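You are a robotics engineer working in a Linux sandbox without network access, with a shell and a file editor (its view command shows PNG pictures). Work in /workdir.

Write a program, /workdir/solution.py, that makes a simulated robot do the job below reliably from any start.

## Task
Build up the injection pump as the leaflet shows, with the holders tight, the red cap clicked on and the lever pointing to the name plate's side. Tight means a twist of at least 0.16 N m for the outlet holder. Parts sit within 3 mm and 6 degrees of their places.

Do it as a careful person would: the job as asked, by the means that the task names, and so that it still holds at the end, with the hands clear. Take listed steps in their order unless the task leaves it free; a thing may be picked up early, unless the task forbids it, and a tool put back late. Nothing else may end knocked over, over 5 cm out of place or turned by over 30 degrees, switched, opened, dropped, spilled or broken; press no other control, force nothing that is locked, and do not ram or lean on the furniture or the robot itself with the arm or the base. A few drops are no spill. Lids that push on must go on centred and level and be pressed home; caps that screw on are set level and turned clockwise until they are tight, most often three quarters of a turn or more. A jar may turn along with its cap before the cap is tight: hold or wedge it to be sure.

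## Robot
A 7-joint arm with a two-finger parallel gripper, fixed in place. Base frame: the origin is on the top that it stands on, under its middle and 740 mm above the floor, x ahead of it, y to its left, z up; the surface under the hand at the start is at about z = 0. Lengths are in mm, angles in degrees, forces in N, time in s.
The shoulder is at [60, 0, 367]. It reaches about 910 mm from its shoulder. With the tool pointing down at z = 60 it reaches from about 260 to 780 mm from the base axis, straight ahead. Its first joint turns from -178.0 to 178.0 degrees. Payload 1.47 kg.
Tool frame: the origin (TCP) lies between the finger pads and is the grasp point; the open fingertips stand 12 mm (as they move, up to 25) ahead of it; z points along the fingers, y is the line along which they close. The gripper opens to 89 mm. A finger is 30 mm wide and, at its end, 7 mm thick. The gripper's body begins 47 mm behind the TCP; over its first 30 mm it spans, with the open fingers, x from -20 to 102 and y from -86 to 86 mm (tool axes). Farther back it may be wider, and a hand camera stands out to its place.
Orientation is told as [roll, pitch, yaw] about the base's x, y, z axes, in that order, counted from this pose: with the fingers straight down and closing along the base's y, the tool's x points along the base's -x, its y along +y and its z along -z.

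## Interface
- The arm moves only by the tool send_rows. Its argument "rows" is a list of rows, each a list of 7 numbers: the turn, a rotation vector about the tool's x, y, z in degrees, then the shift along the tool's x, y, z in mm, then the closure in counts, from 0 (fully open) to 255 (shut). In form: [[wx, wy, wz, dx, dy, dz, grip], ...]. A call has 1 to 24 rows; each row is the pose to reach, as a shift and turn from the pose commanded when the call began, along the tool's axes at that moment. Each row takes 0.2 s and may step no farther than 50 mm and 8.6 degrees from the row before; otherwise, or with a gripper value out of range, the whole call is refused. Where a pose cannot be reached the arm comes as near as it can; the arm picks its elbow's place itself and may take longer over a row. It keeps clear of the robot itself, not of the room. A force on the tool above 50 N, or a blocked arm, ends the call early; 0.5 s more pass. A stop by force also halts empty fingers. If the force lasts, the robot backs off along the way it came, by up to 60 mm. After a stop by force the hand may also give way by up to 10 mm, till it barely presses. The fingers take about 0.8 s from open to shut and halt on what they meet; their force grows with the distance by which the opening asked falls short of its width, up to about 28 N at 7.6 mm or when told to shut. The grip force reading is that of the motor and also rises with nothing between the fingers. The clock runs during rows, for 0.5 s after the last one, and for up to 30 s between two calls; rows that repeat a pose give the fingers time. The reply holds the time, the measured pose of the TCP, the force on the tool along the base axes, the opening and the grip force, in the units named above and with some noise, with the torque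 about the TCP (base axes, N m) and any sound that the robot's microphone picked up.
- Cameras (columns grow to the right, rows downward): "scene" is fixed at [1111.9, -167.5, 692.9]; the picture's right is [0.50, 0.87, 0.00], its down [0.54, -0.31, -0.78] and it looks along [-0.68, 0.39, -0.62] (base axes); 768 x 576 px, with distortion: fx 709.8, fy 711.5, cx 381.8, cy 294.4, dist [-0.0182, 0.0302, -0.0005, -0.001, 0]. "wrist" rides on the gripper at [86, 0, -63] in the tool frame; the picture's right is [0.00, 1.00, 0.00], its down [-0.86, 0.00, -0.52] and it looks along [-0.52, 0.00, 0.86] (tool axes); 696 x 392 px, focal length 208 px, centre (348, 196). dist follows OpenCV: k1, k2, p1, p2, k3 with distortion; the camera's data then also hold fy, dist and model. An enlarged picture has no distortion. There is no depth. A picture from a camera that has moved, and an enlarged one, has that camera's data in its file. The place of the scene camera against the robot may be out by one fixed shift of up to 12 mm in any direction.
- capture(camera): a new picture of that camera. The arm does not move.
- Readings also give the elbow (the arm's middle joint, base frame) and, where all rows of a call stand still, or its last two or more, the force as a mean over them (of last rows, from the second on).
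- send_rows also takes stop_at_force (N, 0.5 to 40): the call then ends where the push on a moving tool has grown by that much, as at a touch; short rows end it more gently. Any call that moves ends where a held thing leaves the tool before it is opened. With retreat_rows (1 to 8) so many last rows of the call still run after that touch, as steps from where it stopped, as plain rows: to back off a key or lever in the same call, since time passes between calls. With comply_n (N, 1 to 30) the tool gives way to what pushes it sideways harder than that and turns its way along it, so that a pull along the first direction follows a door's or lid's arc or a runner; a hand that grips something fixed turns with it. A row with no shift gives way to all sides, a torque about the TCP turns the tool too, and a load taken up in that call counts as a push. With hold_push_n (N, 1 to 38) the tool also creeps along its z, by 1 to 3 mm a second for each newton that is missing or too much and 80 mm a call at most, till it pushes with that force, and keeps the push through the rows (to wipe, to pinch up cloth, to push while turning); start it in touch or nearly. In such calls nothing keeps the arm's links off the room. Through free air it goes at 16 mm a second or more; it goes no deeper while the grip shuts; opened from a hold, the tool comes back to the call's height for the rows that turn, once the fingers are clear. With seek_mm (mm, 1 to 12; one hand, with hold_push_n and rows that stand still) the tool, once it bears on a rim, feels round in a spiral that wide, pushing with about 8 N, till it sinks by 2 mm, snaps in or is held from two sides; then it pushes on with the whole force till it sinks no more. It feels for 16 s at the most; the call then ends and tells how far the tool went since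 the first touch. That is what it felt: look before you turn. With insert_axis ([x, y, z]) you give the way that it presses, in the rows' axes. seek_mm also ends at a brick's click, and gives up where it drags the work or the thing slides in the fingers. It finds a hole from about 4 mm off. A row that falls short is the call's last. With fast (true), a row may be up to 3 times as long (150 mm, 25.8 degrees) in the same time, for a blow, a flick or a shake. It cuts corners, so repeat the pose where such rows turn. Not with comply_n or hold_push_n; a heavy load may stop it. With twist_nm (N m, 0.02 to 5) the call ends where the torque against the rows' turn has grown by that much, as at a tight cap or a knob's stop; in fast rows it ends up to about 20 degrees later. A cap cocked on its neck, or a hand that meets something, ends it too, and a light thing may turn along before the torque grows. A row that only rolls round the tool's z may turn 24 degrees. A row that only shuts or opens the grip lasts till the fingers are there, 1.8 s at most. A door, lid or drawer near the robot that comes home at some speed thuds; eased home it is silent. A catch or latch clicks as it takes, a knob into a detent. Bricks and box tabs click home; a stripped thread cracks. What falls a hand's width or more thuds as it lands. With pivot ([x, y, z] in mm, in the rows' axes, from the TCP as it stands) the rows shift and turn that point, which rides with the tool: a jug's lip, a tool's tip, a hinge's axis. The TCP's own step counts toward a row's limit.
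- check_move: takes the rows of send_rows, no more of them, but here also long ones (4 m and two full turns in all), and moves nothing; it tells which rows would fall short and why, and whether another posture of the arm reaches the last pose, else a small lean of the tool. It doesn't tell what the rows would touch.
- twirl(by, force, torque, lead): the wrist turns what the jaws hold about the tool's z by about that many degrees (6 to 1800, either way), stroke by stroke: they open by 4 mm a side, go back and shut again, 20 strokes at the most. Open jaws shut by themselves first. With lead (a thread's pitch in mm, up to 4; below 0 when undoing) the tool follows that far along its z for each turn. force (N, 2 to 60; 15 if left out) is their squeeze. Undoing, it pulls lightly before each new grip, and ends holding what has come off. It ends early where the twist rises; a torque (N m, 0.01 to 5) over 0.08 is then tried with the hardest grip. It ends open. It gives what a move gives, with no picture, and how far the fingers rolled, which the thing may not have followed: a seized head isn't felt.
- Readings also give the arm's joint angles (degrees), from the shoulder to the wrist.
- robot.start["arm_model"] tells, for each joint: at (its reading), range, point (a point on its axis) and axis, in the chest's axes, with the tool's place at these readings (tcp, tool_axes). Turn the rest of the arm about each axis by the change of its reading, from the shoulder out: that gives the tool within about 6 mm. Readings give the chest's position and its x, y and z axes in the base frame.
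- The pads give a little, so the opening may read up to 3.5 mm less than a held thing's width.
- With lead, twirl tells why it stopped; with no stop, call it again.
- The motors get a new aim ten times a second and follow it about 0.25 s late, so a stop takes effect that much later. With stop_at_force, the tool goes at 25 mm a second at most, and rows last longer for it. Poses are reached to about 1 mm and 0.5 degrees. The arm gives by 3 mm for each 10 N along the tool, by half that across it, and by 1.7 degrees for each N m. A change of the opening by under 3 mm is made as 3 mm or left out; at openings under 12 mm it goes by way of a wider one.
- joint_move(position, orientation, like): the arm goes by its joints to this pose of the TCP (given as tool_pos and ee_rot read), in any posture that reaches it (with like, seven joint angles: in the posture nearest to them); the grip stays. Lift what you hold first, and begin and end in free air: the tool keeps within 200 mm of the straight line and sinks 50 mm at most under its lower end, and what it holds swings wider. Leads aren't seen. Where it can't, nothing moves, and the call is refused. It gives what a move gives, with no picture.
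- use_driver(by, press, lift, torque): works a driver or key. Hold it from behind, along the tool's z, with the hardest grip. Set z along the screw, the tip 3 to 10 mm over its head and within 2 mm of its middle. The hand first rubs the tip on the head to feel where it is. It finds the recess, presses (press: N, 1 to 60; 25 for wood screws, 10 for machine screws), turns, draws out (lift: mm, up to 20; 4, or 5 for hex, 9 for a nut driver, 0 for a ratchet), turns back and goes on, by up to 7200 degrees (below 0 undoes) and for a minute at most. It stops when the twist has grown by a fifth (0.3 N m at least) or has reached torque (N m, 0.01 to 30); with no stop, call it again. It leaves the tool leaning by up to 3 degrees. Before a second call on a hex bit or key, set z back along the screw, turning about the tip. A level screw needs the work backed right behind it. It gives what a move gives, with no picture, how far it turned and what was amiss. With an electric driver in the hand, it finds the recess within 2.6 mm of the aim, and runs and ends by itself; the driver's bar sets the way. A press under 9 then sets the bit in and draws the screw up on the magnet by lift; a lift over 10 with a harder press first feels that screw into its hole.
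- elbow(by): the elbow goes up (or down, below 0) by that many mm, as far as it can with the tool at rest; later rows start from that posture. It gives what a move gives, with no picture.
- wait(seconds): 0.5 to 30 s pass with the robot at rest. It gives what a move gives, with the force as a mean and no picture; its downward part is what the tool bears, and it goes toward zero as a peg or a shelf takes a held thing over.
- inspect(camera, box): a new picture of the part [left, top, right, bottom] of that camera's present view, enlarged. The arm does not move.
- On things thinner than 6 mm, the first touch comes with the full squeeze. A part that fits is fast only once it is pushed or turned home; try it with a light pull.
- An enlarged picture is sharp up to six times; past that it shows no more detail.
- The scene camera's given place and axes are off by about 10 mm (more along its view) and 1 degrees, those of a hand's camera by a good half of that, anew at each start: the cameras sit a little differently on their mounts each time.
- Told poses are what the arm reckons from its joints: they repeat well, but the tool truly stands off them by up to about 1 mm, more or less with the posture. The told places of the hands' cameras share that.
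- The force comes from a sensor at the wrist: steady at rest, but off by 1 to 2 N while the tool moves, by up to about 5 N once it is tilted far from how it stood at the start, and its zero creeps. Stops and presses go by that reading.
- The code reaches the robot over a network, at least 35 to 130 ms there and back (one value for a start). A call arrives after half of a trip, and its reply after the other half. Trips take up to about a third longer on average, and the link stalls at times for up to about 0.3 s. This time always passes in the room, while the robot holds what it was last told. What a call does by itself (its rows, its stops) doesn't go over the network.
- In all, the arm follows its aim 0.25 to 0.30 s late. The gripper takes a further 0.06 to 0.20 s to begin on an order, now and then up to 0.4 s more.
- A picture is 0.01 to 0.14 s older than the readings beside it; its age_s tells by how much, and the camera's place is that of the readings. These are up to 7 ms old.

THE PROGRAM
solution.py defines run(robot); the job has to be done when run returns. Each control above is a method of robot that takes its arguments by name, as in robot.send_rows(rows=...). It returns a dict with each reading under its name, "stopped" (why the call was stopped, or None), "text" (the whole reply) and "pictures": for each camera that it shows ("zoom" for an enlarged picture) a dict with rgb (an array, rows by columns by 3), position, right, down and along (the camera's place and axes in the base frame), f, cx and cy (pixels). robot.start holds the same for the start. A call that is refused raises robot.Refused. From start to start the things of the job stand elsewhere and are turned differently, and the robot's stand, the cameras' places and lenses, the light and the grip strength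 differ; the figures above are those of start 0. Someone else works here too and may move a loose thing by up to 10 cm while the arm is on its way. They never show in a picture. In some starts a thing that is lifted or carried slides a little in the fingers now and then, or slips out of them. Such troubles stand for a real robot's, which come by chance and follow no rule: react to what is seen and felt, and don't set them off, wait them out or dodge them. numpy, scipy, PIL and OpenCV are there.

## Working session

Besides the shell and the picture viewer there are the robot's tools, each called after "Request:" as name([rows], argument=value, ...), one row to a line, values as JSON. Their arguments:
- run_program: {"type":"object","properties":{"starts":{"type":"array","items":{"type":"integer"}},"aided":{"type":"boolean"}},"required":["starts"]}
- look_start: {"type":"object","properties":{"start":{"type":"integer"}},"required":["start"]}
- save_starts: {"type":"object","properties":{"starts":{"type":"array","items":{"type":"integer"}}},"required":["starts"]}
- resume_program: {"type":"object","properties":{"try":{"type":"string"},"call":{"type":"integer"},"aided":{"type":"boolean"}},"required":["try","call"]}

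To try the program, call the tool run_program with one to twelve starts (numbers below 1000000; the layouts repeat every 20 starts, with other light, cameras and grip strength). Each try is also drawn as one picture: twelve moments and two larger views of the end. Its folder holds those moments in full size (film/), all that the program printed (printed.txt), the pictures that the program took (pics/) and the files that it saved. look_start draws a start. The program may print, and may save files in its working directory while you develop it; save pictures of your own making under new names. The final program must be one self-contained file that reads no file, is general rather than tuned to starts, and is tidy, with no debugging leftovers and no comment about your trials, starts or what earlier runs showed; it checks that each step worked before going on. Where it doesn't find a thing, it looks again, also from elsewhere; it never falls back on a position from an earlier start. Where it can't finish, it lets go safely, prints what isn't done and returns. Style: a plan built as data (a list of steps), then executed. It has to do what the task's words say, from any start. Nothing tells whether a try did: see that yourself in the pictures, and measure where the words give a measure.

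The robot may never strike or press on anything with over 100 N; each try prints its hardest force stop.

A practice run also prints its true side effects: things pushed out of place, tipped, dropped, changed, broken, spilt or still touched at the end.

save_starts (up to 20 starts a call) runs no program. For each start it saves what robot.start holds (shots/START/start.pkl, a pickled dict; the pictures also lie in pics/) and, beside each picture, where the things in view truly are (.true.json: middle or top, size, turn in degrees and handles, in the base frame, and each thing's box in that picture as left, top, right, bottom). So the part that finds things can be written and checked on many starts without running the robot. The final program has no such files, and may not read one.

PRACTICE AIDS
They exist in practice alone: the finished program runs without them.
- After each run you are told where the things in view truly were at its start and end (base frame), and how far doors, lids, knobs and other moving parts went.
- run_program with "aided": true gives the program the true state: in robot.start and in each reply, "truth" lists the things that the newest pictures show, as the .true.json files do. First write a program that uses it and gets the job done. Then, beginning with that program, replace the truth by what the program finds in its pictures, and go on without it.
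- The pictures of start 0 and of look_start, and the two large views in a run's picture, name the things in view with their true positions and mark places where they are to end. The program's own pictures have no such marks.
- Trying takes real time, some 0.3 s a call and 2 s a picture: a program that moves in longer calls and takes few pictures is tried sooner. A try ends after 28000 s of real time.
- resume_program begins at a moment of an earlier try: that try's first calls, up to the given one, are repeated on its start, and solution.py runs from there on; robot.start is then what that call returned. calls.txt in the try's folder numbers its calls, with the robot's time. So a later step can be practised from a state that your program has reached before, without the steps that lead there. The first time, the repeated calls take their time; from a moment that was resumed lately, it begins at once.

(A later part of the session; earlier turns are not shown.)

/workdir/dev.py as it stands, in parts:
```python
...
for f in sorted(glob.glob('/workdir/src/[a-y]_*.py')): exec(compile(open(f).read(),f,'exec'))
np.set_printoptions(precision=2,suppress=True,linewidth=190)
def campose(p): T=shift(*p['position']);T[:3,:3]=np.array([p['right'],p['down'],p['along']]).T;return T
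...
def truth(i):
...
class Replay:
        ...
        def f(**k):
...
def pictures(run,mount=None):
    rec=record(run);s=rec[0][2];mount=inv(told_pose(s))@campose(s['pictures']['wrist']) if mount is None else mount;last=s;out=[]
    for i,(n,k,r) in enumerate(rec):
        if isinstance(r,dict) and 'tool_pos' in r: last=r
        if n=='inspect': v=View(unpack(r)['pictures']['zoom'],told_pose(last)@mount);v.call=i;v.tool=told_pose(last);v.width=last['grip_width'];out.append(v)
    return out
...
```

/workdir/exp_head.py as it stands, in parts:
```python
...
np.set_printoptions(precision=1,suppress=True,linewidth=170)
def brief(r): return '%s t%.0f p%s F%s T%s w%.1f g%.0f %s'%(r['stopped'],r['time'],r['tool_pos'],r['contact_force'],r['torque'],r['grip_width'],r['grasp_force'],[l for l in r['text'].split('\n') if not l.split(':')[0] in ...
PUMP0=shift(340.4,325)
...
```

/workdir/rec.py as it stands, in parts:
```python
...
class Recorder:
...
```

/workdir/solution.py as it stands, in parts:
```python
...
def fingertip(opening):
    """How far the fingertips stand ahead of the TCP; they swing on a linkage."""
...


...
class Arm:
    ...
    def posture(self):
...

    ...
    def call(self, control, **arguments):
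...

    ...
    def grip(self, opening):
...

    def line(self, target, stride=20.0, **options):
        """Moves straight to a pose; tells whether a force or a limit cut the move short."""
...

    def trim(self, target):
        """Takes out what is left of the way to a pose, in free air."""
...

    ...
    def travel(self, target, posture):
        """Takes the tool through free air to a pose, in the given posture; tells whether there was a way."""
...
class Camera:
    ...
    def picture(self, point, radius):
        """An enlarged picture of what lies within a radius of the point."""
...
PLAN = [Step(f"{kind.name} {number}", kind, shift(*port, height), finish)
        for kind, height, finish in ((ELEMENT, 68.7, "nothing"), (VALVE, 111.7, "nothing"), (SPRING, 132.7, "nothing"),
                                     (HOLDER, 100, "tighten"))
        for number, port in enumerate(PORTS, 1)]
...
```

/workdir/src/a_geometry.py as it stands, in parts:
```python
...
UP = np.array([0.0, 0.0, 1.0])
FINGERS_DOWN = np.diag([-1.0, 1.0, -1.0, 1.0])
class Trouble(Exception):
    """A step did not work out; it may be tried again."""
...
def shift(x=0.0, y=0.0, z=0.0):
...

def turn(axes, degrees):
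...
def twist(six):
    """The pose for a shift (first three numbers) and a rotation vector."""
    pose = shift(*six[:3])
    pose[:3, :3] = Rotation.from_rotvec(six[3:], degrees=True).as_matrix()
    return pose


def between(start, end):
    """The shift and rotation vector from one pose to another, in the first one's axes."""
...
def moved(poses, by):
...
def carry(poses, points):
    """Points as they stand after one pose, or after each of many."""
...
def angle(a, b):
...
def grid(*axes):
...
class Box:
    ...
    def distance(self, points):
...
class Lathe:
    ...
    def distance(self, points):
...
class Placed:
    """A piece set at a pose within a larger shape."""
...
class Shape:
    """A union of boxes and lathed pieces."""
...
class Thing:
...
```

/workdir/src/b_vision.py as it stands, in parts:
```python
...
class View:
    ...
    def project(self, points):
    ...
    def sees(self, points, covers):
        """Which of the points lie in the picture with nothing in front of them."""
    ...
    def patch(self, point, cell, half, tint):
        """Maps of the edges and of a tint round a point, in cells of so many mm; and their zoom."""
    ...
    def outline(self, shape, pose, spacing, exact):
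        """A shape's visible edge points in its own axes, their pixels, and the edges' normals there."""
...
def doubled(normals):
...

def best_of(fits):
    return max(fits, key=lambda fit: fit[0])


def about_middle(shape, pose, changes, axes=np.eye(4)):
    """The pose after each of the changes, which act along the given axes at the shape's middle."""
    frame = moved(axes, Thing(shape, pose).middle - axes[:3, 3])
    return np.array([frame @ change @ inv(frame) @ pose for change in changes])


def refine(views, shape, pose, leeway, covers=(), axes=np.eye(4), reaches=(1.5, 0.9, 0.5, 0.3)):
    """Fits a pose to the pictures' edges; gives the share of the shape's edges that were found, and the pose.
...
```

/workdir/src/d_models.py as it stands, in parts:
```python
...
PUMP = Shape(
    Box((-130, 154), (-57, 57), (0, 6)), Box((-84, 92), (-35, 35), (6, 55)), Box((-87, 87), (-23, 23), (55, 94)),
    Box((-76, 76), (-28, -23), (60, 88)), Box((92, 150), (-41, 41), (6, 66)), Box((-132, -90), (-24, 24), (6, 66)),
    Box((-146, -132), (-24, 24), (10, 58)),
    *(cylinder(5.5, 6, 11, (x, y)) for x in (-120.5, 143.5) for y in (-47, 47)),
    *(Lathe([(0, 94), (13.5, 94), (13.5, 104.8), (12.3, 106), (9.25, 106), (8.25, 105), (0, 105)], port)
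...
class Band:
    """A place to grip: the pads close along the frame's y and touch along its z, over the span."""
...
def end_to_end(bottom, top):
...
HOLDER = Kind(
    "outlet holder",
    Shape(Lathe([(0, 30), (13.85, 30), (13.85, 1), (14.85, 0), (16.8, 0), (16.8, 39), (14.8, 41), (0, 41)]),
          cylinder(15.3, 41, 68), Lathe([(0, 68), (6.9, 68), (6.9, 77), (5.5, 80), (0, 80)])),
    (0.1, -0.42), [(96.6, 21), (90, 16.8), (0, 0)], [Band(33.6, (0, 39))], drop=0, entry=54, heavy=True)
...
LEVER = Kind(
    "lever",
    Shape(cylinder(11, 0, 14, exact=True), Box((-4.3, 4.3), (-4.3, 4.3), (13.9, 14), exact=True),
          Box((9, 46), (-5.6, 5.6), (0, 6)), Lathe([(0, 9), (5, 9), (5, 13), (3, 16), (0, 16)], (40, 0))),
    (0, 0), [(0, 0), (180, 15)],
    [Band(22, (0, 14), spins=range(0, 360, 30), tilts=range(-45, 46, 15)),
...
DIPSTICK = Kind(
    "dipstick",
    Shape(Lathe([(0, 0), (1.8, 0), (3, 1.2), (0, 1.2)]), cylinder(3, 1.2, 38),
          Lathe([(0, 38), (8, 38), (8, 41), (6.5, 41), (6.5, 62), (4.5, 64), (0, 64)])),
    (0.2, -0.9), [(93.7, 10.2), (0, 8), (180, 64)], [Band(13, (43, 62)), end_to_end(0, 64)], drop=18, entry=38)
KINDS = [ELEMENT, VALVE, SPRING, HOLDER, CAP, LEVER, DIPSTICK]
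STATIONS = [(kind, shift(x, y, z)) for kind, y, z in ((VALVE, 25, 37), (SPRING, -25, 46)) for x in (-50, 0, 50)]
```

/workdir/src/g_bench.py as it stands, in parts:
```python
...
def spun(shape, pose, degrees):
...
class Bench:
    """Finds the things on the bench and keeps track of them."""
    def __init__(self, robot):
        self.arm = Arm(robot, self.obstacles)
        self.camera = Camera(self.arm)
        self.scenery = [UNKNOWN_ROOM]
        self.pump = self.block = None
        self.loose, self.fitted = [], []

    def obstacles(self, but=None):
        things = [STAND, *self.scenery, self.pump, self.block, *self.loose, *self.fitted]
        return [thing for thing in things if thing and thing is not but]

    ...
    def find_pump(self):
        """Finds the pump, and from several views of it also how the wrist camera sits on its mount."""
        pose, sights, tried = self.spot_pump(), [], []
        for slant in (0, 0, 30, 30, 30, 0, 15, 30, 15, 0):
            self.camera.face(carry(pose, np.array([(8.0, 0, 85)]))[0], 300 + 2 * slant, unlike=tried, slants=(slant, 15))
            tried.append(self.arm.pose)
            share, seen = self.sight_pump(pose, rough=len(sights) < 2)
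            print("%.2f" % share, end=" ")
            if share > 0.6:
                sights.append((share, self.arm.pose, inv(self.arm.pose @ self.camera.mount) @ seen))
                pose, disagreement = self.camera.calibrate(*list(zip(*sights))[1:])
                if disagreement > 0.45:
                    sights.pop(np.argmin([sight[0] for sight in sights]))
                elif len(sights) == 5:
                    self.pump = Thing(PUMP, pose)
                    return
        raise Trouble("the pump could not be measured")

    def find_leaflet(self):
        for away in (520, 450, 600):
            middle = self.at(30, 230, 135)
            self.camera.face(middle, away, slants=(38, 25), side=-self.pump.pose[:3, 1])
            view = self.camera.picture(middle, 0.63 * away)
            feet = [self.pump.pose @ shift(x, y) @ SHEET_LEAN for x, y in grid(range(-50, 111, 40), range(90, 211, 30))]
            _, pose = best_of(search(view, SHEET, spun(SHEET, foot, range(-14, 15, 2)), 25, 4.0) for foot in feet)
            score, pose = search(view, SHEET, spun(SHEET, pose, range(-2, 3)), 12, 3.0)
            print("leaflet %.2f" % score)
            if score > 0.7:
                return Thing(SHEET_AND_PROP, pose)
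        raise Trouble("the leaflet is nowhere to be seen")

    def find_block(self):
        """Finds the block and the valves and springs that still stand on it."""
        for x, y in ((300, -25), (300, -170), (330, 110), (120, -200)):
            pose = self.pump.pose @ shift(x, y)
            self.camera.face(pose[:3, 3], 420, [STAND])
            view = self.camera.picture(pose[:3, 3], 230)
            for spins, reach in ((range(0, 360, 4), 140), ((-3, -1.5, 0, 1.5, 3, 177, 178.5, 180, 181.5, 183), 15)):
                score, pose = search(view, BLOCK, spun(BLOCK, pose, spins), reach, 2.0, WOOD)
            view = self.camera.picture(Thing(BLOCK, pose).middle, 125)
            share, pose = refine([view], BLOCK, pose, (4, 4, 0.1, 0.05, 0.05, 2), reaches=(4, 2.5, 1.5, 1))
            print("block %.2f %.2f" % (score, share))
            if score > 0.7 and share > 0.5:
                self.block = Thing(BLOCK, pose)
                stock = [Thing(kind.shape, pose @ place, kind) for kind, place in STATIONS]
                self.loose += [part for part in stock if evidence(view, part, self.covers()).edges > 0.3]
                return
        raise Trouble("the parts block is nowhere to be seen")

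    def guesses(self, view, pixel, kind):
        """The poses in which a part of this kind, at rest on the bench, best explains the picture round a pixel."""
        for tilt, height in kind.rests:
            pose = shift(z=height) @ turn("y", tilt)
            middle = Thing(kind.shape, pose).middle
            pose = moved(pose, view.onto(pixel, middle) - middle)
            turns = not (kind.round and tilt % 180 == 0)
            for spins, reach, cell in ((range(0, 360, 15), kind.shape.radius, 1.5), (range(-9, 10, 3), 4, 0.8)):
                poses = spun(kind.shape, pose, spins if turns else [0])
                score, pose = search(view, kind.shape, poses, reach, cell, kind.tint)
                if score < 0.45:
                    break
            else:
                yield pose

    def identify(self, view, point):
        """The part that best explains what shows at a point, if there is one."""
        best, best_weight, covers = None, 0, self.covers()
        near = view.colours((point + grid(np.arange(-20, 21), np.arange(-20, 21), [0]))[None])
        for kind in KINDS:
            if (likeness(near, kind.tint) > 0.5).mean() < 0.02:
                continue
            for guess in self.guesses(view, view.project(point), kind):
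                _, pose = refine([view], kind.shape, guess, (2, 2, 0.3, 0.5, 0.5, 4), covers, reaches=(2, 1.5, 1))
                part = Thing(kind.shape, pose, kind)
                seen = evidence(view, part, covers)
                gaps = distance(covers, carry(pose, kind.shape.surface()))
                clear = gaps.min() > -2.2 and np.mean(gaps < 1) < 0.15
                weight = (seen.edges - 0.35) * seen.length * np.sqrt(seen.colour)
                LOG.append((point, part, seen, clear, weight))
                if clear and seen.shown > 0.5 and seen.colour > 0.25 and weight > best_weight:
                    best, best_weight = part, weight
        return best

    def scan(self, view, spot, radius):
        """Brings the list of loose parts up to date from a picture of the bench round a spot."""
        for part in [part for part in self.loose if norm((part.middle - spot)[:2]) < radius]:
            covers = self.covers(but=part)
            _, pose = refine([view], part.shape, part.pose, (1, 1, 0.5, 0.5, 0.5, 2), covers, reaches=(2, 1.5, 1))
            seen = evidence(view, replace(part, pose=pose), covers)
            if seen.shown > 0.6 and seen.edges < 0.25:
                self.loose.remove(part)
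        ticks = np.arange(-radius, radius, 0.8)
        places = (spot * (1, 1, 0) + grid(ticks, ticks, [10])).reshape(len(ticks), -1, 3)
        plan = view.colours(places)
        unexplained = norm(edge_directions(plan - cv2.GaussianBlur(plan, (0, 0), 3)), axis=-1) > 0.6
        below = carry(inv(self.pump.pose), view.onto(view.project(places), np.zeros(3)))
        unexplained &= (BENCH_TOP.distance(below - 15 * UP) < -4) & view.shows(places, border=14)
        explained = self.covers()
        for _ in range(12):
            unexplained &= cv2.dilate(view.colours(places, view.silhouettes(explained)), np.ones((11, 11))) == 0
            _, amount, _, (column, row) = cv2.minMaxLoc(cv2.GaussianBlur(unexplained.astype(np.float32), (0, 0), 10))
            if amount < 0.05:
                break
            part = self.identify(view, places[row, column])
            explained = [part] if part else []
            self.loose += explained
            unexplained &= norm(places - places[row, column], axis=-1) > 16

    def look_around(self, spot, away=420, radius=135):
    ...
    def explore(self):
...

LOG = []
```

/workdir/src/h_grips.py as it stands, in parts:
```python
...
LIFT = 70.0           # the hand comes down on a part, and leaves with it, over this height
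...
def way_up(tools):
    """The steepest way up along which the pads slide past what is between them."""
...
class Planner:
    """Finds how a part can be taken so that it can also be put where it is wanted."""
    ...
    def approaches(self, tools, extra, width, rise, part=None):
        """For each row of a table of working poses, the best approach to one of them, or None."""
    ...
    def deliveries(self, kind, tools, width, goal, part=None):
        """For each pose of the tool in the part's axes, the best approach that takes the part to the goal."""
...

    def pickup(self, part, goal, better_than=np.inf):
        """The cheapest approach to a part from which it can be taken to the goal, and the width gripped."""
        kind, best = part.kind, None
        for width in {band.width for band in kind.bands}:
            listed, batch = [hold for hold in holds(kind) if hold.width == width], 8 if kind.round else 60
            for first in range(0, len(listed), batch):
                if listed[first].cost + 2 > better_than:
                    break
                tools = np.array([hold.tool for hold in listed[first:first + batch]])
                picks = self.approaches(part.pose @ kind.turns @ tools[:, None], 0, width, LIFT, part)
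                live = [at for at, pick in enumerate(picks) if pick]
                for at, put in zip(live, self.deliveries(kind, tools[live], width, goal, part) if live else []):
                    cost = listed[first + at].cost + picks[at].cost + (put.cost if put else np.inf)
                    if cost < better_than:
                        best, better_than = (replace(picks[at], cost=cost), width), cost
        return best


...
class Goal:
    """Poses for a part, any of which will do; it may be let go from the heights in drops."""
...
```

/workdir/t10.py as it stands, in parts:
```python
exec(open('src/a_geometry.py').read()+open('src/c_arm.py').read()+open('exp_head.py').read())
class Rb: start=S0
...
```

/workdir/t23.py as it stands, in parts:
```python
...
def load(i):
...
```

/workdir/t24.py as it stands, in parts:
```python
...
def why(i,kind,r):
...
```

```bash
cd /workdir; cat > /tmp/h.py <<'EOF'
import sys;sys.path.insert(0,'/workdir')
from t24 import *
why(7,DIPSTICK,474)
b=load(7);p=[p for p in b.loose if p.kind is DIPSTICK][0];print(p.pose, carry(p.pose,np.array([[0,0,43],[0,0,62.]])))
b=load(5);p=[p for p in b.loose if p.kind is DIPSTICK][0];print(p.pose, carry(p.pose,np.array([[0,0,43],[0,0,62.]])))
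for i in range(20): print(i,[(t['centre'],t.get('size')) for t in truth(i) if t['name']=='dipstick'],end='; ')
EOF
python /tmp/h.py
```

```text
== 7 dipstick [420.2  218.75   8.12] [  29.96 -106.84    8.31]
 w64 th90: table 14 room 3 ik 3/3;
 w13 th30: table 6 room 0 ik 0/0; w13 th45: table 2 room 0 ik 0/0; w13 th60: table 4 room 0 ik 0/0; w13 th75: table 2 room 0 ik 0/0; w13 th90: table 10 room 6 ik 6/6; w13 th105: table 20 room 20 ik 20/20; w13 th120: table 8 room 8 ik 8/8;
[[ -0.06  -0.4    0.92 390.87]
 [ -0.02   0.92   0.4  206.1 ]
 [ -1.     0.    -0.06  10.08]
 [  0.     0.     0.     1.  ]] [[430.28 223.1    7.44]
 [447.69 230.61   6.27]]
[[  0.06   0.37  -0.93 500.53]
 [  0.02  -0.93  -0.37  98.79]
 [ -1.    -0.    -0.06  10.09]
 [  0.     0.     0.     1.  ]] [[460.65  82.94   7.47]
 [443.02  75.94   6.32]]
0 [([751.0, 393.0, 8.0], [16.0, 16.0, 64.0])]; 1 [([675.0, 451.0, 8.0], [16.0, 16.0, 64.0])]; 2 [([763.0, 271.0, 8.0], [16.0, 16.0, 64.0])]; 3 [([273.0, -552.0, 8.0], [16.0, 16.0, 64.0])]; 4 [([747.0, 237.0, 8.0], [16.0, 16.0, 64.0])]; 5 [([471.0, 86.0, 8.0], [16.0, 16.0, 64.0])]; 6 [([563.0, -91.0, 8.0], [16.0, 16.0, 64.0])]; 7 [([420.0, 218.0, 8.0], [16.0, 16.0, 64.0])]; 8 [([576.0, 151.0, 40.0], [16.0, 16.0, 64.0])]; 9 [([382.0, -180.0, 8.0], [16.0, 16.0, 64.0])]; 10 [([362.0, 732.0, 8.0], [16.0, 16.0, 64.0])]; 11 [([557.0, 140.0, 8.0], [16.0, 16.0, 64.0])]; 12 [([696.0, 398.0, 8.0], [16.0, 16.0, 64.0])]; 13 [([709.0, 329.0, 8.0], [16.0, 16.0, 64.0])]; 14 [([588.0, 206.0, 8.0], [16.0, 16.0, 64.0])]; 15 [([161.0, -701.0, 8.0], [16.0, 16.0, 64.0])]; 16 [([656.0, 455.0, 8.0], [16.0, 16.0, 64.0])]; 17 [([769.0, 259.0, 8.0], [16.0, 16.0, 64.0])]; 18 [([445.0, 64.0, 8.0], [16.0, 16.0, 64.0])]; 19 [([61.0, 331.0, 9.0], [16.0, 16.0, 64.0])]; 
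```

```bash
cd /workdir; python - <<'EOF'
def sub(f,a,b):
    s=open(f).read(); assert a in s,(f,a); open(f,'w').write(s.replace(a,b,1))
sub('src/d_models.py','[Band(13, (43, 62)), end_to_end(0, 64)]','\n    [Band(13, (43, 62)), Band(6, (2, 36)), end_to_end(0, 64)]')
sub('src/d_models.py','(180, 64)], \n','(180, 64)],\n')
sub('src/b_vision.py','''def best_of(fits):''','''def likeliest(view, shape, poses, covers, cell=0.6):
    """Of many poses close to the first, the one whose edges the picture follows best."""
    points, _, normals = view.outline(shape, poses[0], 1.5, exact=True)
    shown = view.sees(carry(poses[0], points), covers)
    if shown.sum() < 10:
        return poses[0]
    middle, half = Thing(shape, poses[0]).middle, int((1.4 * shape.radius + 20) / cell)
    maps, zoom = view.patch(middle, cell, half, None)
    at = zoom * (view.project(carry(poses, points[shown])) - view.project(middle)) + half
    scores = (cv2.remap(maps, at.astype(np.float32), None, cv2.INTER_LINEAR) * doubled(normals[shown])).sum(-1)
    return poses[scores.mean(1).argmax()]


def steps_to(limit, step):
    """Values from 0 out to the limit on either side."""
    return np.array(sorted(np.arange(-(limit // step), limit // step + 1) * step, key=abs))


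def best_of(fits):''')
sub('src/b_vision.py','''    return np.array([frame @ change @ inv(frame) @ pose for change in changes])''','''    return frame @ np.array(changes) @ inv(frame) @ pose''')
sub('src/a_geometry.py','''    """The pose for a shift (first three numbers) and a rotation vector."""
    pose = shift(*six[:3])
    pose[:3, :3] = Rotation.from_rotvec(six[3:], degrees=True).as_matrix()
    return pose''','''    """The pose for a shift (first three numbers) and a rotation vector, or the poses for a list of them."""
    six = np.array(six, float)
    pose = np.tile(np.eye(4), six.shape[:-1] + (1, 1))
    pose[..., :3, 3] = six[..., :3]
    pose[..., :3, :3] = Rotation.from_rotvec(six[..., 3:], degrees=True).as_matrix()
    return pose''')
s=open('src/g_bench.py').read()
s=s.replace('''            print("%.2f" % share, end=" ")''','''            note("pump %.2f" % share)  #DBG''').replace('''            print("leaflet %.2f" % score)''','''            note("leaflet %.2f" % score)  #DBG''').replace('''            print("block %.2f %.2f" % (score, share))''','''            note("block %.2f %.2f" % (score, share))  #DBG''')
s=s.replace("clear, weight))\n","clear, weight))  #DBG\n").replace("\n\nLOG = []\n","")
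s=s.replace("self.loose, self.fitted = [], []","self.loose, self.fitted = [], {}").replace("*self.loose, *self.fitted]","*self.loose, *self.fitted.values()]")
s=s.replace('''        for tilt, height in kind.rests:
            pose = shift(z=height)''','''        for number, (tilt, height) in enumerate(kind.rests):
            pose = shift(z=height)''').replace('''            else:
                yield pose
''','''            else:
                yield pose, 0.6 if number else 1.0
''').replace('''for guess in self.guesses(''','''for guess, odds in self.guesses(''').replace("weight = (seen.edges - 0.35) *","weight = odds * (seen.edges - 0.38) *")
s=s.replace('''"""The poses in which a part of this kind, at rest on the bench, best explains the picture round a pixel."""''','''"""The poses in which a part at rest on the bench best explains the picture round a pixel, and their odds."""''')
s=s.replace('''    def scan(self, view, spot, radius):''','''    def measure(self, part):
        """Corrects a loose part's pose from close by; tells whether it is still there."""
        view, covers = self.camera.picture(part.middle, part.shape.radius + 10), self.covers(but=part)
        changes = twist(grid(steps_to(4, 0.6), steps_to(4, 0.6), [0], [0], [0], steps_to(4, 2)))
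        guess = likeliest(view, part.shape, about_middle(part.shape, part.pose, changes), covers)
        share, pose = refine([view], part.shape, guess, (1, 1, 0.5, 0.5, 0.5, 2), covers)
        note("measure %.2f" % share, between(part.pose, pose))  #DBG
        if share > 0.45:
            part.pose = pose
        return share > 0.45

    def measure_load(self):
        """Corrects the pose of the held part in the hand, where it may have slid or swung between the pads."""
        arm = self.arm
        view = self.camera.picture(carry(arm.pose, arm.held.middle[None])[0], arm.held.shape.radius + 12)
        shape, pose, covers = arm.held.shape, arm.pose @ arm.held.pose, self.covers(but=arm.held)
        fits = []
        for slide, swing in ((3, 4), (14, 40)):
            changes = twist(grid(steps_to(slide, 0.8), [0], steps_to(slide, 0.8), [0], steps_to(swing, 4), [0]))
            guess = likeliest(view, shape, about_middle(shape, pose, changes, arm.pose), covers)
            fits.append(refine([view], shape, guess, (1.5, 0.5, 1.5, 1, 3, 1), covers, arm.pose))
            if fits[-1][0] > 0.7:
                break
        share, pose = best_of(fits)
        note("load", np.array([fit[0] for fit in fits]), between(arm.pose @ arm.held.pose, pose))  #DBG
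        if share > 0.35:
            arm.held.pose = inv(arm.pose) @ pose

    def pump_from_here(self, place):
        """The pump's pose as it is seen round a place on it, which takes out the arm's error in this posture."""
        parts = [Placed(piece, inv(self.pump.pose) @ part.pose) for part in self.fitted.values()
                 for piece in part.shape.pieces]
        others = [thing for thing in self.covers(but=self.pump) if thing not in self.fitted.values()]
        view = self.camera.picture(place, 70)
        share, pose = refine([view], Shape(*PUMP.pieces, *parts), self.pump.pose, (1, 1, 0.7, 0.05, 0.05, 0.1), others)
        note("pump %.2f" % share, between(self.pump.pose, pose))  #DBG
        return pose if share > 0.4 else self.pump.pose

    def free_spots(self):
        """Places on the bench with room round them, those that are handy for the arm first."""
        spots = carry(self.pump.pose, grid(range(-160, 361, 20), range(-340, 61, 20), [0]))
        room = distance(self.obstacles(), spots + 5 * UP, far=130)
        costs = np.where(room > 65, abs(norm(spots[:, :2], axis=1) - 480) / 3 - room, np.inf)
        while np.isfinite(costs.min()):
            spot = spots[costs.argmin()]
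            costs[norm(spots - spot, axis=1) < 120] = np.inf
            yield spot

    def scan(self, view, spot, radius):''')
open('src/g_bench.py','w').write(s)
EOF
cat > src/i_fitter.py <<'EOF'


# ---------------------------------------------------------- doing the job

class Handler:
    """Takes parts and puts them down."""

    def __init__(self, bench):
        self.bench, self.arm, self.camera = bench, bench.arm, bench.camera
        self.planner = Planner(bench)
        self.held_width = None

    def reach(self, approach):
        """Takes the tool to the place above a working pose."""
        if not self.arm.travel(approach.above, approach.posture):
            self.planner.failed.append(approach.tool)
            raise Trouble("no way leads there")

    def descend(self, tool):
        """Brings the empty hand down to a working pose, and gives up at a touch."""
        start = self.arm.pose
        for height, stride in ((8, 10), (0, 2)):
            goal = moved(tool, height * way_up(tool))
            if self.arm.line(goal, stride, stop_at_force=10) and norm(between(self.arm.pose, tool)[:3]) > 2.5:
                self.planner.failed.append(tool)
                self.arm.line(start)
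                raise Trouble("the hand met something on its way down")
            if height:
                self.arm.trim(goal)

    def leave(self, opening, rise):
        """Lets go and draws the hand up."""
        self.arm.held = None
        self.arm.grip(opening)
        self.arm.line(moved(self.arm.pose, rise * way_up(self.arm.pose)), 10)

    def check_grip(self):
        if not -4.5 < self.arm.reading["grip_width"] - self.held_width < 2:
            raise Trouble("the part is not in the hand")

    def take(self, part, approach, width):
        """Takes a part; tells whether it did, which it does not where things have moved."""
        bench, hold = self.bench, inv(part.pose) @ approach.tool
        self.arm.grip(approach.opening)
        self.reach(approach)
        if not bench.measure(part):
            bench.loose.remove(part)
            bench.look_around(part.middle, radius=150)
            return False
        tool = part.pose @ hold
        if self.planner.gaps(tool[None], width, approach.opening, LIFT, bench.obstacles(but=part)).min() < 0.6:
            return False
        self.descend(tool)
        self.arm.grip(0)
        bench.loose.remove(part)
        self.arm.held, self.held_width = replace(part, pose=inv(self.arm.pose) @ part.pose), width
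        self.arm.held.pose = moved(self.arm.held.pose, (0, (inv(hold) - self.arm.held.pose)[1, 3], 0))
        note("grip", width, self.arm.reading["grip_width"], between(self.arm.pose, tool))  #DBG
        self.check_grip()
        self.arm.line(moved(self.arm.pose, LIFT * way_up(tool)), 8)
        self.check_grip()
        return True

    def bring(self, goal):
        """Carries the held part to above the goal; gives the approach and the pose that it will give the part."""
        arm = self.arm
        for _ in range(4):
            planned = arm.held.pose
            approach, = self.planner.deliveries(arm.held.kind, inv(planned)[None], self.held_width, goal)
            if not approach:
                break
            note("bring %.1f tilt %.0f" % (approach.cost, angle(approach.tool[:3, 2], -UP)), approach.posture.round())  #DBG
            if not arm.travel(approach.above, approach.posture):
                self.planner.failed.append(approach.tool)
                continue
            self.check_grip()
            self.bench.measure_load()
            aim = approach.tool @ planned
            tool = aim @ inv(arm.held.pose)
            gaps = self.planner.gaps(tool[None], self.held_width, approach.opening, goal.rise, self.bench.obstacles())
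            if gaps.min() > 0.5 and norm(between(tool, approach.tool)[3:]) < 12:
                return approach, aim
        raise Trouble("the part cannot be put in place as it is held")

    def lower(self, aim, start, force=8.0):
        """Lowers the held part toward a pose, gently from the height start; gives the height that is left."""
        tool = aim @ inv(self.arm.held.pose)
        if not self.arm.line(moved(tool, start * UP), 8, stop_at_force=force):
            self.arm.trim(moved(tool, start * UP))
            self.arm.line(tool, 2, stop_at_force=force, comply_n=2)
        self.check_grip()
        note("lower", self.arm.reading["stopped"], self.arm.pose[:3, 3] - tool[:3, 3], self.arm.reading["contact_force"])  #DBG
        return self.arm.pose[2, 3] - tool[2, 3]

    def set_down(self, goal):
        """Puts the held part on the bench."""
        approach, aim = self.bring(goal)
        self.lower(aim, 8, force=5)
        part = replace(self.arm.held, pose=aim)
        self.leave(approach.opening, approach.rise)
        self.bench.loose.append(part)

    def resting_poses(self, kind):
        """Poses for a part on free spots of the bench, each way of lying or standing in turn."""
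        spots = list(self.bench.free_spots())[:2]
        for tilt, height in kind.rests[:2] + kind.rests[2:] * (kind is not DIPSTICK):
            pose = shift(z=height) @ turn("y", tilt)
            spins = range(0, 360 if tilt % 180 or not kind.round else 1, 45)
            for spot in spots:
                yield from spun(kind.shape, moved(pose, (spot - Thing(kind.shape, pose).middle) * (1, 1, 0)), spins)

    def plan_relay(self, part, goal):
        """A place on the bench to which a part can be taken, and from which it can go on to the goal."""
        for pose in self.resting_poses(part.kind):
            stop = Goal([pose])
            pickup = self.planner.pickup(part, stop)
            if pickup and self.planner.pickup(replace(part, pose=pose), goal, without=part):
                return part, pickup, stop

    def plan_clearing(self, part):
        """A way to take a neighbour of the part out of its way."""
        for other in sorted(self.bench.loose, key=lambda other: norm(other.middle - part.middle)):
            if other is not part and norm(other.middle - part.middle) < 130 and other.middle[2] < 35:
                stop = Goal(list(self.resting_poses(other.kind))[:8])
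                pickup = stop.poses and self.planner.pickup(other, stop)
                if pickup:
                    return other, pickup, stop

    def plan_move(self, kind, goal):
        """The next part to move, how to take it and where it goes: to the goal if that can be."""
        parts = [part for part in self.bench.loose if part.kind is kind]
        parts.sort(key=lambda part: abs(norm(part.middle[:2]) - 480))
        if not parts:
            raise Trouble(f"no {kind.name} is to be seen")
        for part in parts:
            pickup = self.planner.pickup(part, goal)
            if pickup:
                return part, pickup, goal
        for part in parts:
            move = self.plan_relay(part, goal) or self.plan_clearing(part)
            if move:
                return move
        raise Trouble(f"the {kind.name} cannot be gripped where it is")

    def fetch(self, kind, goal):
        """Ends with a part of this kind in the hand, held so that it can be taken to the goal."""
        for _ in range(7):
            part, pickup, stop = self.plan_move(kind, goal)
            note("take", part.kind.name, part.middle.round(), "direct" if stop is goal else "RELAY", "cost %.1f tilt %.0f/%.0f w%.0f" % (pickup[0].cost, angle(pickup[0].tool[:3, 2], -UP), angle(pickup[0].tool[:3, 2], -part.pose[:3, 2]), pickup[1]))  #DBG
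            if self.take(part, *pickup):
                if stop is goal:
                    return
                self.set_down(stop)
        raise Trouble(f"the {kind.name} could not be taken")

    def free_hand(self):
        """Leaves the hand empty and above the bench, with any part that it held put down."""
        held = self.arm.held
        if held and abs(self.arm.reading["grip_width"] - self.held_width) < 4.5:
            poses = list(self.resting_poses(held.kind))
            self.set_down(Goal(poses[::max(1, len(poses) // 12)], (0, 6)))
        elif held:
            self.leave(self.arm.width + 6, 40)


class Fitter(Handler):
    """Carries out the steps of the plan."""
    HOLDER_TORQUE = 0.25

    def insert(self, step, goal):
        """Sets the held part into its seat and lets go of it."""
        kind, bench = step.kind, self.bench
        seat = bench.pump.pose @ step.seat
        for _ in range(4):
            approach, aim = self.bring(goal)
            drop = aim[2, 3] - seat[2, 3]
            aim = bench.pump_from_here(seat[:3, 3] + kind.entry * UP) @ inv(bench.pump.pose) @ aim
            if self.lower(aim, kind.entry + 4 - drop) + drop < kind.drop + 2.5:
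                return self.leave(approach.opening, max(approach.rise, 60))
            self.arm.line(approach.above, 8)
        raise Trouble(f"the {kind.name} does not go in")

    def height_in_seat(self, step):
        """How high the step's part stands above its seat, as seen from here; None if it is not there."""
        kind, bench = step.kind, self.bench
        seat = bench.pump_from_here((bench.pump.pose @ step.seat)[:3, 3] + kind.entry * UP) @ step.seat
        view = self.camera.picture(seat[:3, 3] + (kind.shape.high[2] - 8) * UP, 32)
        covers = bench.covers(but=bench.fitted.get(step))
        heights = np.r_[0, np.arange(-10 if kind.heavy else -3, min(kind.entry, 18), 0.5)]
        guess = likeliest(view, kind.shape, np.array([moved(seat, height * UP) for height in heights]), covers)
        share, pose = refine([view], kind.shape, guess, (0.5, 0.5, 1, 1.5, 1.5, 2), covers)
        off = between(seat, pose)
        note("seated %.2f" % share, off)  #DBG
        if share > 0.45 and norm(off[:2]) < 2.5 and norm(off[3:]) < 5:
            return off[2]

    def work_on_top(self, step, depth, width):
        """Takes the tool above a part in its seat, pointing down; gives the approach that puts the fingertips at a depth."""
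        top = self.bench.pump.pose @ step.seat @ shift(z=step.kind.shape.high[2] - depth + fingertip(width))
        tools = np.array([top @ turn("z", spin) @ FINGERS_DOWN for spin in range(0, 360, 30)])
        approach, = self.planner.approaches(tools[None], 0, width, 45, self.bench.fitted[step])
        if not approach:
            raise Trouble(f"the top of the {step.kind.name} is out of reach")
        self.reach(approach)
        return approach

    def press(self, step, height, force):
        """Pushes a part home with the shut fingertips."""
        self.arm.grip(0)
        approach = self.work_on_top(step, -height, 0)
        tool = self.bench.pump_from_here(approach.tool[:3, 3]) @ inv(self.bench.pump.pose) @ approach.tool
        self.descend(moved(tool, 4 * UP))
        self.arm.line(moved(tool, -(height + 0.35 * force) * UP), 1, stop_at_force=force)
        note("press", self.arm.reading["text"][:400].replace("\n", " | "))  #DBG
        self.arm.line(moved(tool, 55 * UP), 10)
        self.arm.grip(50)

    def tighten(self, step):
        """Screws a holder down by its hexagon."""
        self.arm.grip(44)
        approach = self.work_on_top(step, 32, 33)
        self.descend(self.bench.pump_from_here(approach.tool[:3, 3]) @ inv(self.bench.pump.pose) @ approach.tool)
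        for _ in range(3):
            reply = self.arm.call("twirl", by=1800, force=25, torque=self.HOLDER_TORQUE, lead=1.5)
            note("twirl", reply["stopped"], reply["text"][:300].replace("\n", " | "))  #DBG
            if reply["stopped"]:
                break
        self.leave(44, 70)
        if "torque" not in (reply["stopped"] or ""):
            raise Trouble("the holder does not get tight")

    def carry_out(self, step):
        kind, bench = step.kind, self.bench
        seat = bench.pump.pose @ step.seat
        goal = Goal([seat], sorted({0, kind.drop / 2, kind.drop}), kind.entry + 22)
        self.fetch(kind, goal)
        self.insert(step, goal)
        height = self.height_in_seat(step)
        if height is None:
            raise Trouble(f"the {kind.name} is not in its seat")
        bench.fitted[step] = Thing(kind.shape, seat, kind)
        if step.finish == "tighten":
            self.tighten(step)
            height = self.height_in_seat(step)
            bench.fitted[step].pose = moved(seat, (height or 0) * UP)
        elif step.finish == "press" or height > 1.5:
            self.press(step, height, 40 if step.finish == "press" else 20)
            height = self.height_in_seat(step)
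EOF
python - <<'EOF'
def sub(f,a,b):
    s=open(f).read(); assert a in s,(f,a); open(f,'w').write(s.replace(a,b,1))
sub('/workdir/src/h_grips.py','def pickup(self, part, goal, better_than=np.inf):','def pickup(self, part, goal, without=None):')
sub('/workdir/src/h_grips.py','kind, best = part.kind, None','kind, without, best, better_than = part.kind, without or part, None, np.inf')
sub('/workdir/src/h_grips.py','0, width, LIFT, part)','0, width, LIFT, without)')
sub('/workdir/src/h_grips.py','tools[live], width, goal, part) if','tools[live], width, goal, without) if')
EOF
cat > dbg.py <<'EOF'
LOG=[]
NOTE={'f':None,'robot':None}
def note(*a):
    r=NOTE['robot'];line=('%4d '%r.n if r else '')+' '.join(map(str,a))
    if NOTE['f']: NOTE['f'].write(line+'\n');NOTE['f'].flush()
    else: print(line)
EOF
sed -i "s#^np.set_printoptions(precision=2,suppress=True,linewidth=190)#&\nexec(open('/workdir/dbg.py').read())#" dev.py
cat > exp.py <<'EOF'
def run(robot):
    robot=Recorder(robot);NOTE.update(f=open('log.txt','w'),robot=robot)
    b=Bench(robot);b.explore();f=Fitter(b)
    _pk.dump(dict(mount=b.camera.mount,gains=b.camera.gains,pump=b.pump.pose,block=b.block.pose,sheet=b.scenery[0].pose,loose=[(KINDS.index(p.kind),p.pose) for p in b.loose]),open('bench.pkl','wb'))
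    note('loose',len(b.loose))
    for step in PLAN:
        note('==',step.name,'t=%.0f'%b.arm.reading['time'])
        try: f.carry_out(step)
        except Trouble as e: note('TROUBLE',e);print(step.name,e);return
    b.arm.line(moved(b.arm.pose,60*UP))
EOF
cat > build.sh <<'EOF'
cd /workdir; cat src/[a-y]_*.py dbg.py rec.py ${1:-exp.py} > solution.py; python -c "import solution"
EOF
cat > t26.py <<'EOF'
from t23 import *
for i in map(int,sys.argv[1:]):
    b=load(i);f=Fitter(b);a=b.arm;out=[]
    for step in PLAN:
        k=step.kind;goal=Goal([b.pump.pose@step.seat],sorted({0,k.drop/2,k.drop}),k.entry+22);t=time.time()
        if k in (HOLDER,LEVER,DIPSTICK):
          for n in range(3):
            try: part,(ap,w),stop=f.plan_move(k,goal)
            except Trouble as e: out.append('%s!!! %.0fs'%(e,time.time()-t));b.loose.remove([p for p in b.loose if p.kind is k][0]);break
            out.append('%s%s %.1f %.0f/%.0f w%.0f %.0fs'%('' if stop is goal else 'RELAY ',part.kind.name[-6:],ap.cost,angle(ap.tool[:3,2],-UP),angle(ap.tool[:3,2],-part.pose[:3,2]),w,time.time()-t))
            if stop is goal: b.loose.remove(part);break
            part.pose=stop.poses[0]
        else: b.loose.remove([p for p in b.loose if p.kind is k][0])
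        b.fitted[step]=Thing(k.shape,goal.poses[0],k)
    print(i,' | '.join(out),flush=True)
EOF
sh build.sh; export OMP_NUM_THREADS=1; (timeout 550 python t26.py 0 1 2 3 > /tmp/a.txt 2>&1 &  timeout 550 python t26.py 4 5 6 7 > /tmp/b.txt 2>&1; wait); cat /tmp/a.txt /tmp/b.txt
```

```text
0 holder 6.1 37/60 w34 7s | holder 6.5 21/75 w34 6s | holder 6.6 7/90 w34 7s | lever 6.7 45/45 w22 3s | the dipstick cannot be gripped where it is!!! 34s
1 holder 6.4 37/60 w34 9s | holder 6.8 21/75 w34 9s | holder 7.0 16/90 w34 4s | RELAY pstick 6.2 19/105 w6 64s | the lever cannot be gripped where it is!!! 121s | pstick 7.7 34/60 w13 9s
2 holder 8.9 26/75 w34 5s | holder 6.4 22/75 w34 6s | holder 6.3 21/75 w34 8s | lever 3.8 0/0 w22 1s | the dipstick cannot be gripped where it is!!! 17s
3 holder 6.2 37/60 w34 7s | holder 6.5 22/75 w34 6s | holder 6.1 36/60 w34 6s | lever 3.5 0/0 w22 1s | RELAY pstick 5.8 19/75 w6 12s | pstick 7.2 49/45 w13 20s
4 holder 6.4 15/75 w34 6s | holder 11.3 26/75 w34 1s | holder 6.7 6/90 w34 6s | lever 4.0 0/0 w22 3s | RELAY pstick 5.8 11/105 w6 12s | pstick 7.7 34/60 w13 21s
5 holder 6.8 21/75 w34 11s | holder 6.9 22/75 w34 9s | the outlet holder cannot be gripped where it is!!! 38s | lever 5.2 0/0 w22 2s | pstick 6.7 63/30 w13 9s
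6 holder 7.2 26/75 w34 6s | holder 6.2 21/75 w34 7s | holder 6.0 37/60 w34 5s | lever 4.2 0/0 w22 1s | RELAY pstick 7.8 4/90 w64 11s | pstick 7.4 34/60 w13 20s
7 holder 6.1 22/75 w34 6s | holder 7.0 37/60 w34 8s | holder 6.1 22/75 w34 6s | lever 3.6 0/0 w22 1s | RELAY pstick 4.1 4/90 w6 14s | pstick 7.3 34/60 w13 22s
```

Request:
run_program(starts=[8,3,6])

```text
start 8: the program ran to its end; ended at 654 s after 364 calls; force stops 0; side effects: fip holder2 is still touched; picture: runs/018_start8/film.png
truly, at the start (base frame, mm): pumping element middle [531.0, 327.0, 26.0], turned 155.0 degrees; delivery valve middle [590.0, 275.0, 53.0], turned 0.0 degrees; delivery spring middle [590.0, 225.0, 57.0], turned 0.0 degrees; pumping element middle [727.0, 390.0, 26.0], turned 35.0 degrees; delivery valve middle [640.0, 275.0, 53.0], turned 0.0 degrees; delivery spring middle [640.0, 225.0, 57.0], turned 0.0 degrees; pumping element middle [719.0, 85.0, 26.0], turned -130.0 degrees; delivery valve middle [690.0, 275.0, 53.0], turned 0.0 degrees; delivery spring middle [690.0, 225.0, 57.0], turned 0.0 degrees; dipstick middle [576.0, 151.0, 40.0], turned 54.0 degrees; speed lever middle [521.0, 121.0, 8.0], turned 9.0 degrees; outlet holder middle [396.0, 156.0, 17.0], turned -17.0 degrees; outlet holder middle [298.0, 193.0, 17.0], turned -110.0 degrees; outlet holder middle [403.0, 12.0, 17.0], turned -135.0 degrees; breather cap middle [332.0, 78.0, 10.0], turned 101.0 degrees; pump nut middle [55.0, 250.0, 90.0], turned 0.0 degrees
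truly, at the end (base frame, mm): pumping element middle [398.0, 275.0, 95.0], turned 170.0 degrees; delivery valve middle [339.0, 275.0, 128.0], turned 28.0 degrees; delivery spring middle [340.0, 275.0, 144.0], turned 16.0 degrees; pumping element middle [340.0, 275.0, 95.0], turned -118.0 degrees; delivery valve middle [397.0, 275.0, 128.0], turned 60.0 degrees; delivery spring middle [398.0, 275.0, 144.0], turned 7.0 degrees; dipstick middle [577.0, 151.0, 40.0], turned 54.0 degrees; speed lever middle [521.0, 121.0, 8.0], turned 9.0 degrees; outlet holder middle [282.0, 275.0, 133.0], turned -89.0 degrees; outlet holder middle [298.0, 193.0, 17.0], turned -110.0 degrees; outlet holder middle [403.0, 13.0, 87.0], turned -135.0 degrees; breather cap middle [332.0, 78.0, 10.0], turned 101.0 degrees; pump parts block middle [640.0, 249.0, 27.0], turned 0.0 degrees; pump nut middle [55.0, 250.0, 90.0], turned 0.0 degrees; leaflet middle [384.0, 475.0, 133.0], turned 1.0 degrees
outlet holder 2 the part cannot be put in place as it is held

start 3: the program ran to its end; ended at 187 s after 126 calls; force stops 0; side effects: none; picture: runs/018_start3/film.png
truly, at the start (base frame, mm): pumping element middle [239.0, -363.0, 10.0], turned -89.0 degrees; delivery valve middle [330.0, -615.0, 53.0], turned -90.0 degrees; delivery spring middle [280.0, -616.0, 57.0], turned -90.0 degrees; pumping element middle [433.0, -745.0, 26.0], turned -93.0 degrees; delivery valve middle [330.0, -665.0, 53.0], turned -90.0 degrees; delivery spring middle [280.0, -666.0, 57.0], turned -90.0 degrees; pumping element middle [394.0, -533.0, 26.0], turned 38.0 degrees; delivery valve middle [331.0, -715.0, 53.0], turned -90.0 degrees; delivery spring middle [281.0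, -716.0, 57.0], turned -90.0 degrees; dipstick middle [273.0, -552.0, 8.0], turned -89.0 degrees; speed lever middle [149.0, -351.0, 8.0], turned 80.0 degrees; outlet holder middle [153.0, -452.0, 17.0], turned -73.0 degrees; outlet holder middle [49.0, -253.0, 17.0], turned 177.0 degrees; outlet holder middle [57.0, -574.0, 17.0], turned -90.0 degrees; breather cap middle [221.0, -223.0, 10.0], turned 177.0 degrees; pump nut middle [300.0, -55.0, 90.0], turned -90.0 degrees
truly, at the end (base frame, mm): pumping element middle [239.0, -363.0, 10.0], turned -89.0 degrees; delivery valve middle [330.0, -615.0, 53.0], turned -90.0 degrees; delivery spring middle [280.0, -616.0, 57.0], turned -90.0 degrees; pumping element middle [325.0, -340.0, 95.0], turned 27.0 degrees; delivery valve middle [330.0, -665.0, 53.0], turned -90.0 degrees; delivery spring middle [280.0, -666.0, 57.0], turned -90.0 degrees; pumping element middle [325.0, -282.0, 95.0], turned 23.0 degrees; delivery valve middle [331.0, -715.0, 53.0], turned -90.0 degrees; delivery spring middle [281.0, -716.0, 57.0], turned -90.0 degrees; dipstick middle [273.0, -552.0, 8.0], turned -89.0 degrees; speed lever middle [149.0, -351.0, 8.0], turned 80.0 degrees; outlet holder middle [153.0, -452.0, 17.0], turned -73.0 degrees; outlet holder middle [49.0, -253.0, 17.0], turned 177.0 degrees; outlet holder middle [57.0, -574.0, 17.0], turned -90.0 degrees; breather cap middle [221.0, -223.0, 10.0], turned 177.0 degrees; leaflet middle [555.0, -483.0, 133.0], turned -94.0 degrees
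pumping element 3 no pumping element is to be seen

start 6: the program ran to its end; ended at 232 s after 142 calls; force stops 0; side effects: none; picture: runs/018_start6/film.png
truly, at the start (base frame, mm): pumping element middle [642.0, -51.0, 26.0], turned 165.0 degrees; delivery valve middle [601.0, -173.0, 53.0], turned -47.0 degrees; delivery spring middle [564.0, -206.0, 57.0], turned -47.0 degrees; pumping element middle [471.0, -206.0, 26.0], turned 109.0 degrees; delivery valve middle [635.0, -209.0, 53.0], turned -47.0 degrees; delivery spring middle [598.0, -243.0, 57.0], turned -47.0 degrees; pumping element middle [796.0, -109.0, 26.0], turned 49.0 degrees; delivery valve middle [669.0, -246.0, 53.0], turned -47.0 degrees; delivery spring middle [632.0, -280.0, 57.0], turned -47.0 degrees; dipstick middle [563.0, -91.0, 8.0], turned 139.0 degrees; speed lever middle [305.0, -11.0, 8.0], turned -17.0 degrees; outlet holder middle [321.0, -245.0, 17.0], turned -153.0 degrees; outlet holder middle [439.0, -328.0, 17.0], turned -180.0 degrees; outlet holder middle [415.0, -88.0, 17.0], turned -170.0 degrees; breather cap middle [354.0, -45.0, 10.0], turned -121.0 degrees; pump parts block middle [617.0, -226.0, 27.0], turned -47.0 degrees
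truly, at the end (base frame, mm): pumping element middle [642.0, -51.0, 26.0], turned 165.0 degrees; delivery valve middle [601.0, -173.0, 53.0], turned -47.0 degrees; delivery spring middle [564.0, -206.0, 57.0], turned -47.0 degrees; pumping element middle [394.0, 66.0, 95.0], turned 154.0 degrees; delivery valve middle [635.0, -209.0, 53.0], turned -47.0 degrees; delivery spring middle [598.0, -243.0, 57.0], turned -47.0 degrees; pumping element middle [435.0, 25.0, 95.0], turned -148.0 degrees; delivery valve middle [669.0, -246.0, 53.0], turned -47.0 degrees; delivery spring middle [632.0, -280.0, 57.0], turned -47.0 degrees; dipstick middle [321.0, -342.0, 8.0], turned 89.0 degrees; speed lever middle [305.0, -11.0, 8.0], turned -17.0 degrees; outlet holder middle [321.0, -245.0, 17.0], turned -153.0 degrees; outlet holder middle [439.0, -328.0, 17.0], turned -180.0 degrees; outlet holder middle [415.0, -88.0, 17.0], turned -170.0 degrees; breather cap middle [354.0, -45.0, 10.0], turned -121.0 degrees; pump parts block middle [617.0, -226.0, 27.0], turned -47.0 degrees
pumping element 3 the pumping element cannot be gripped where it is
```

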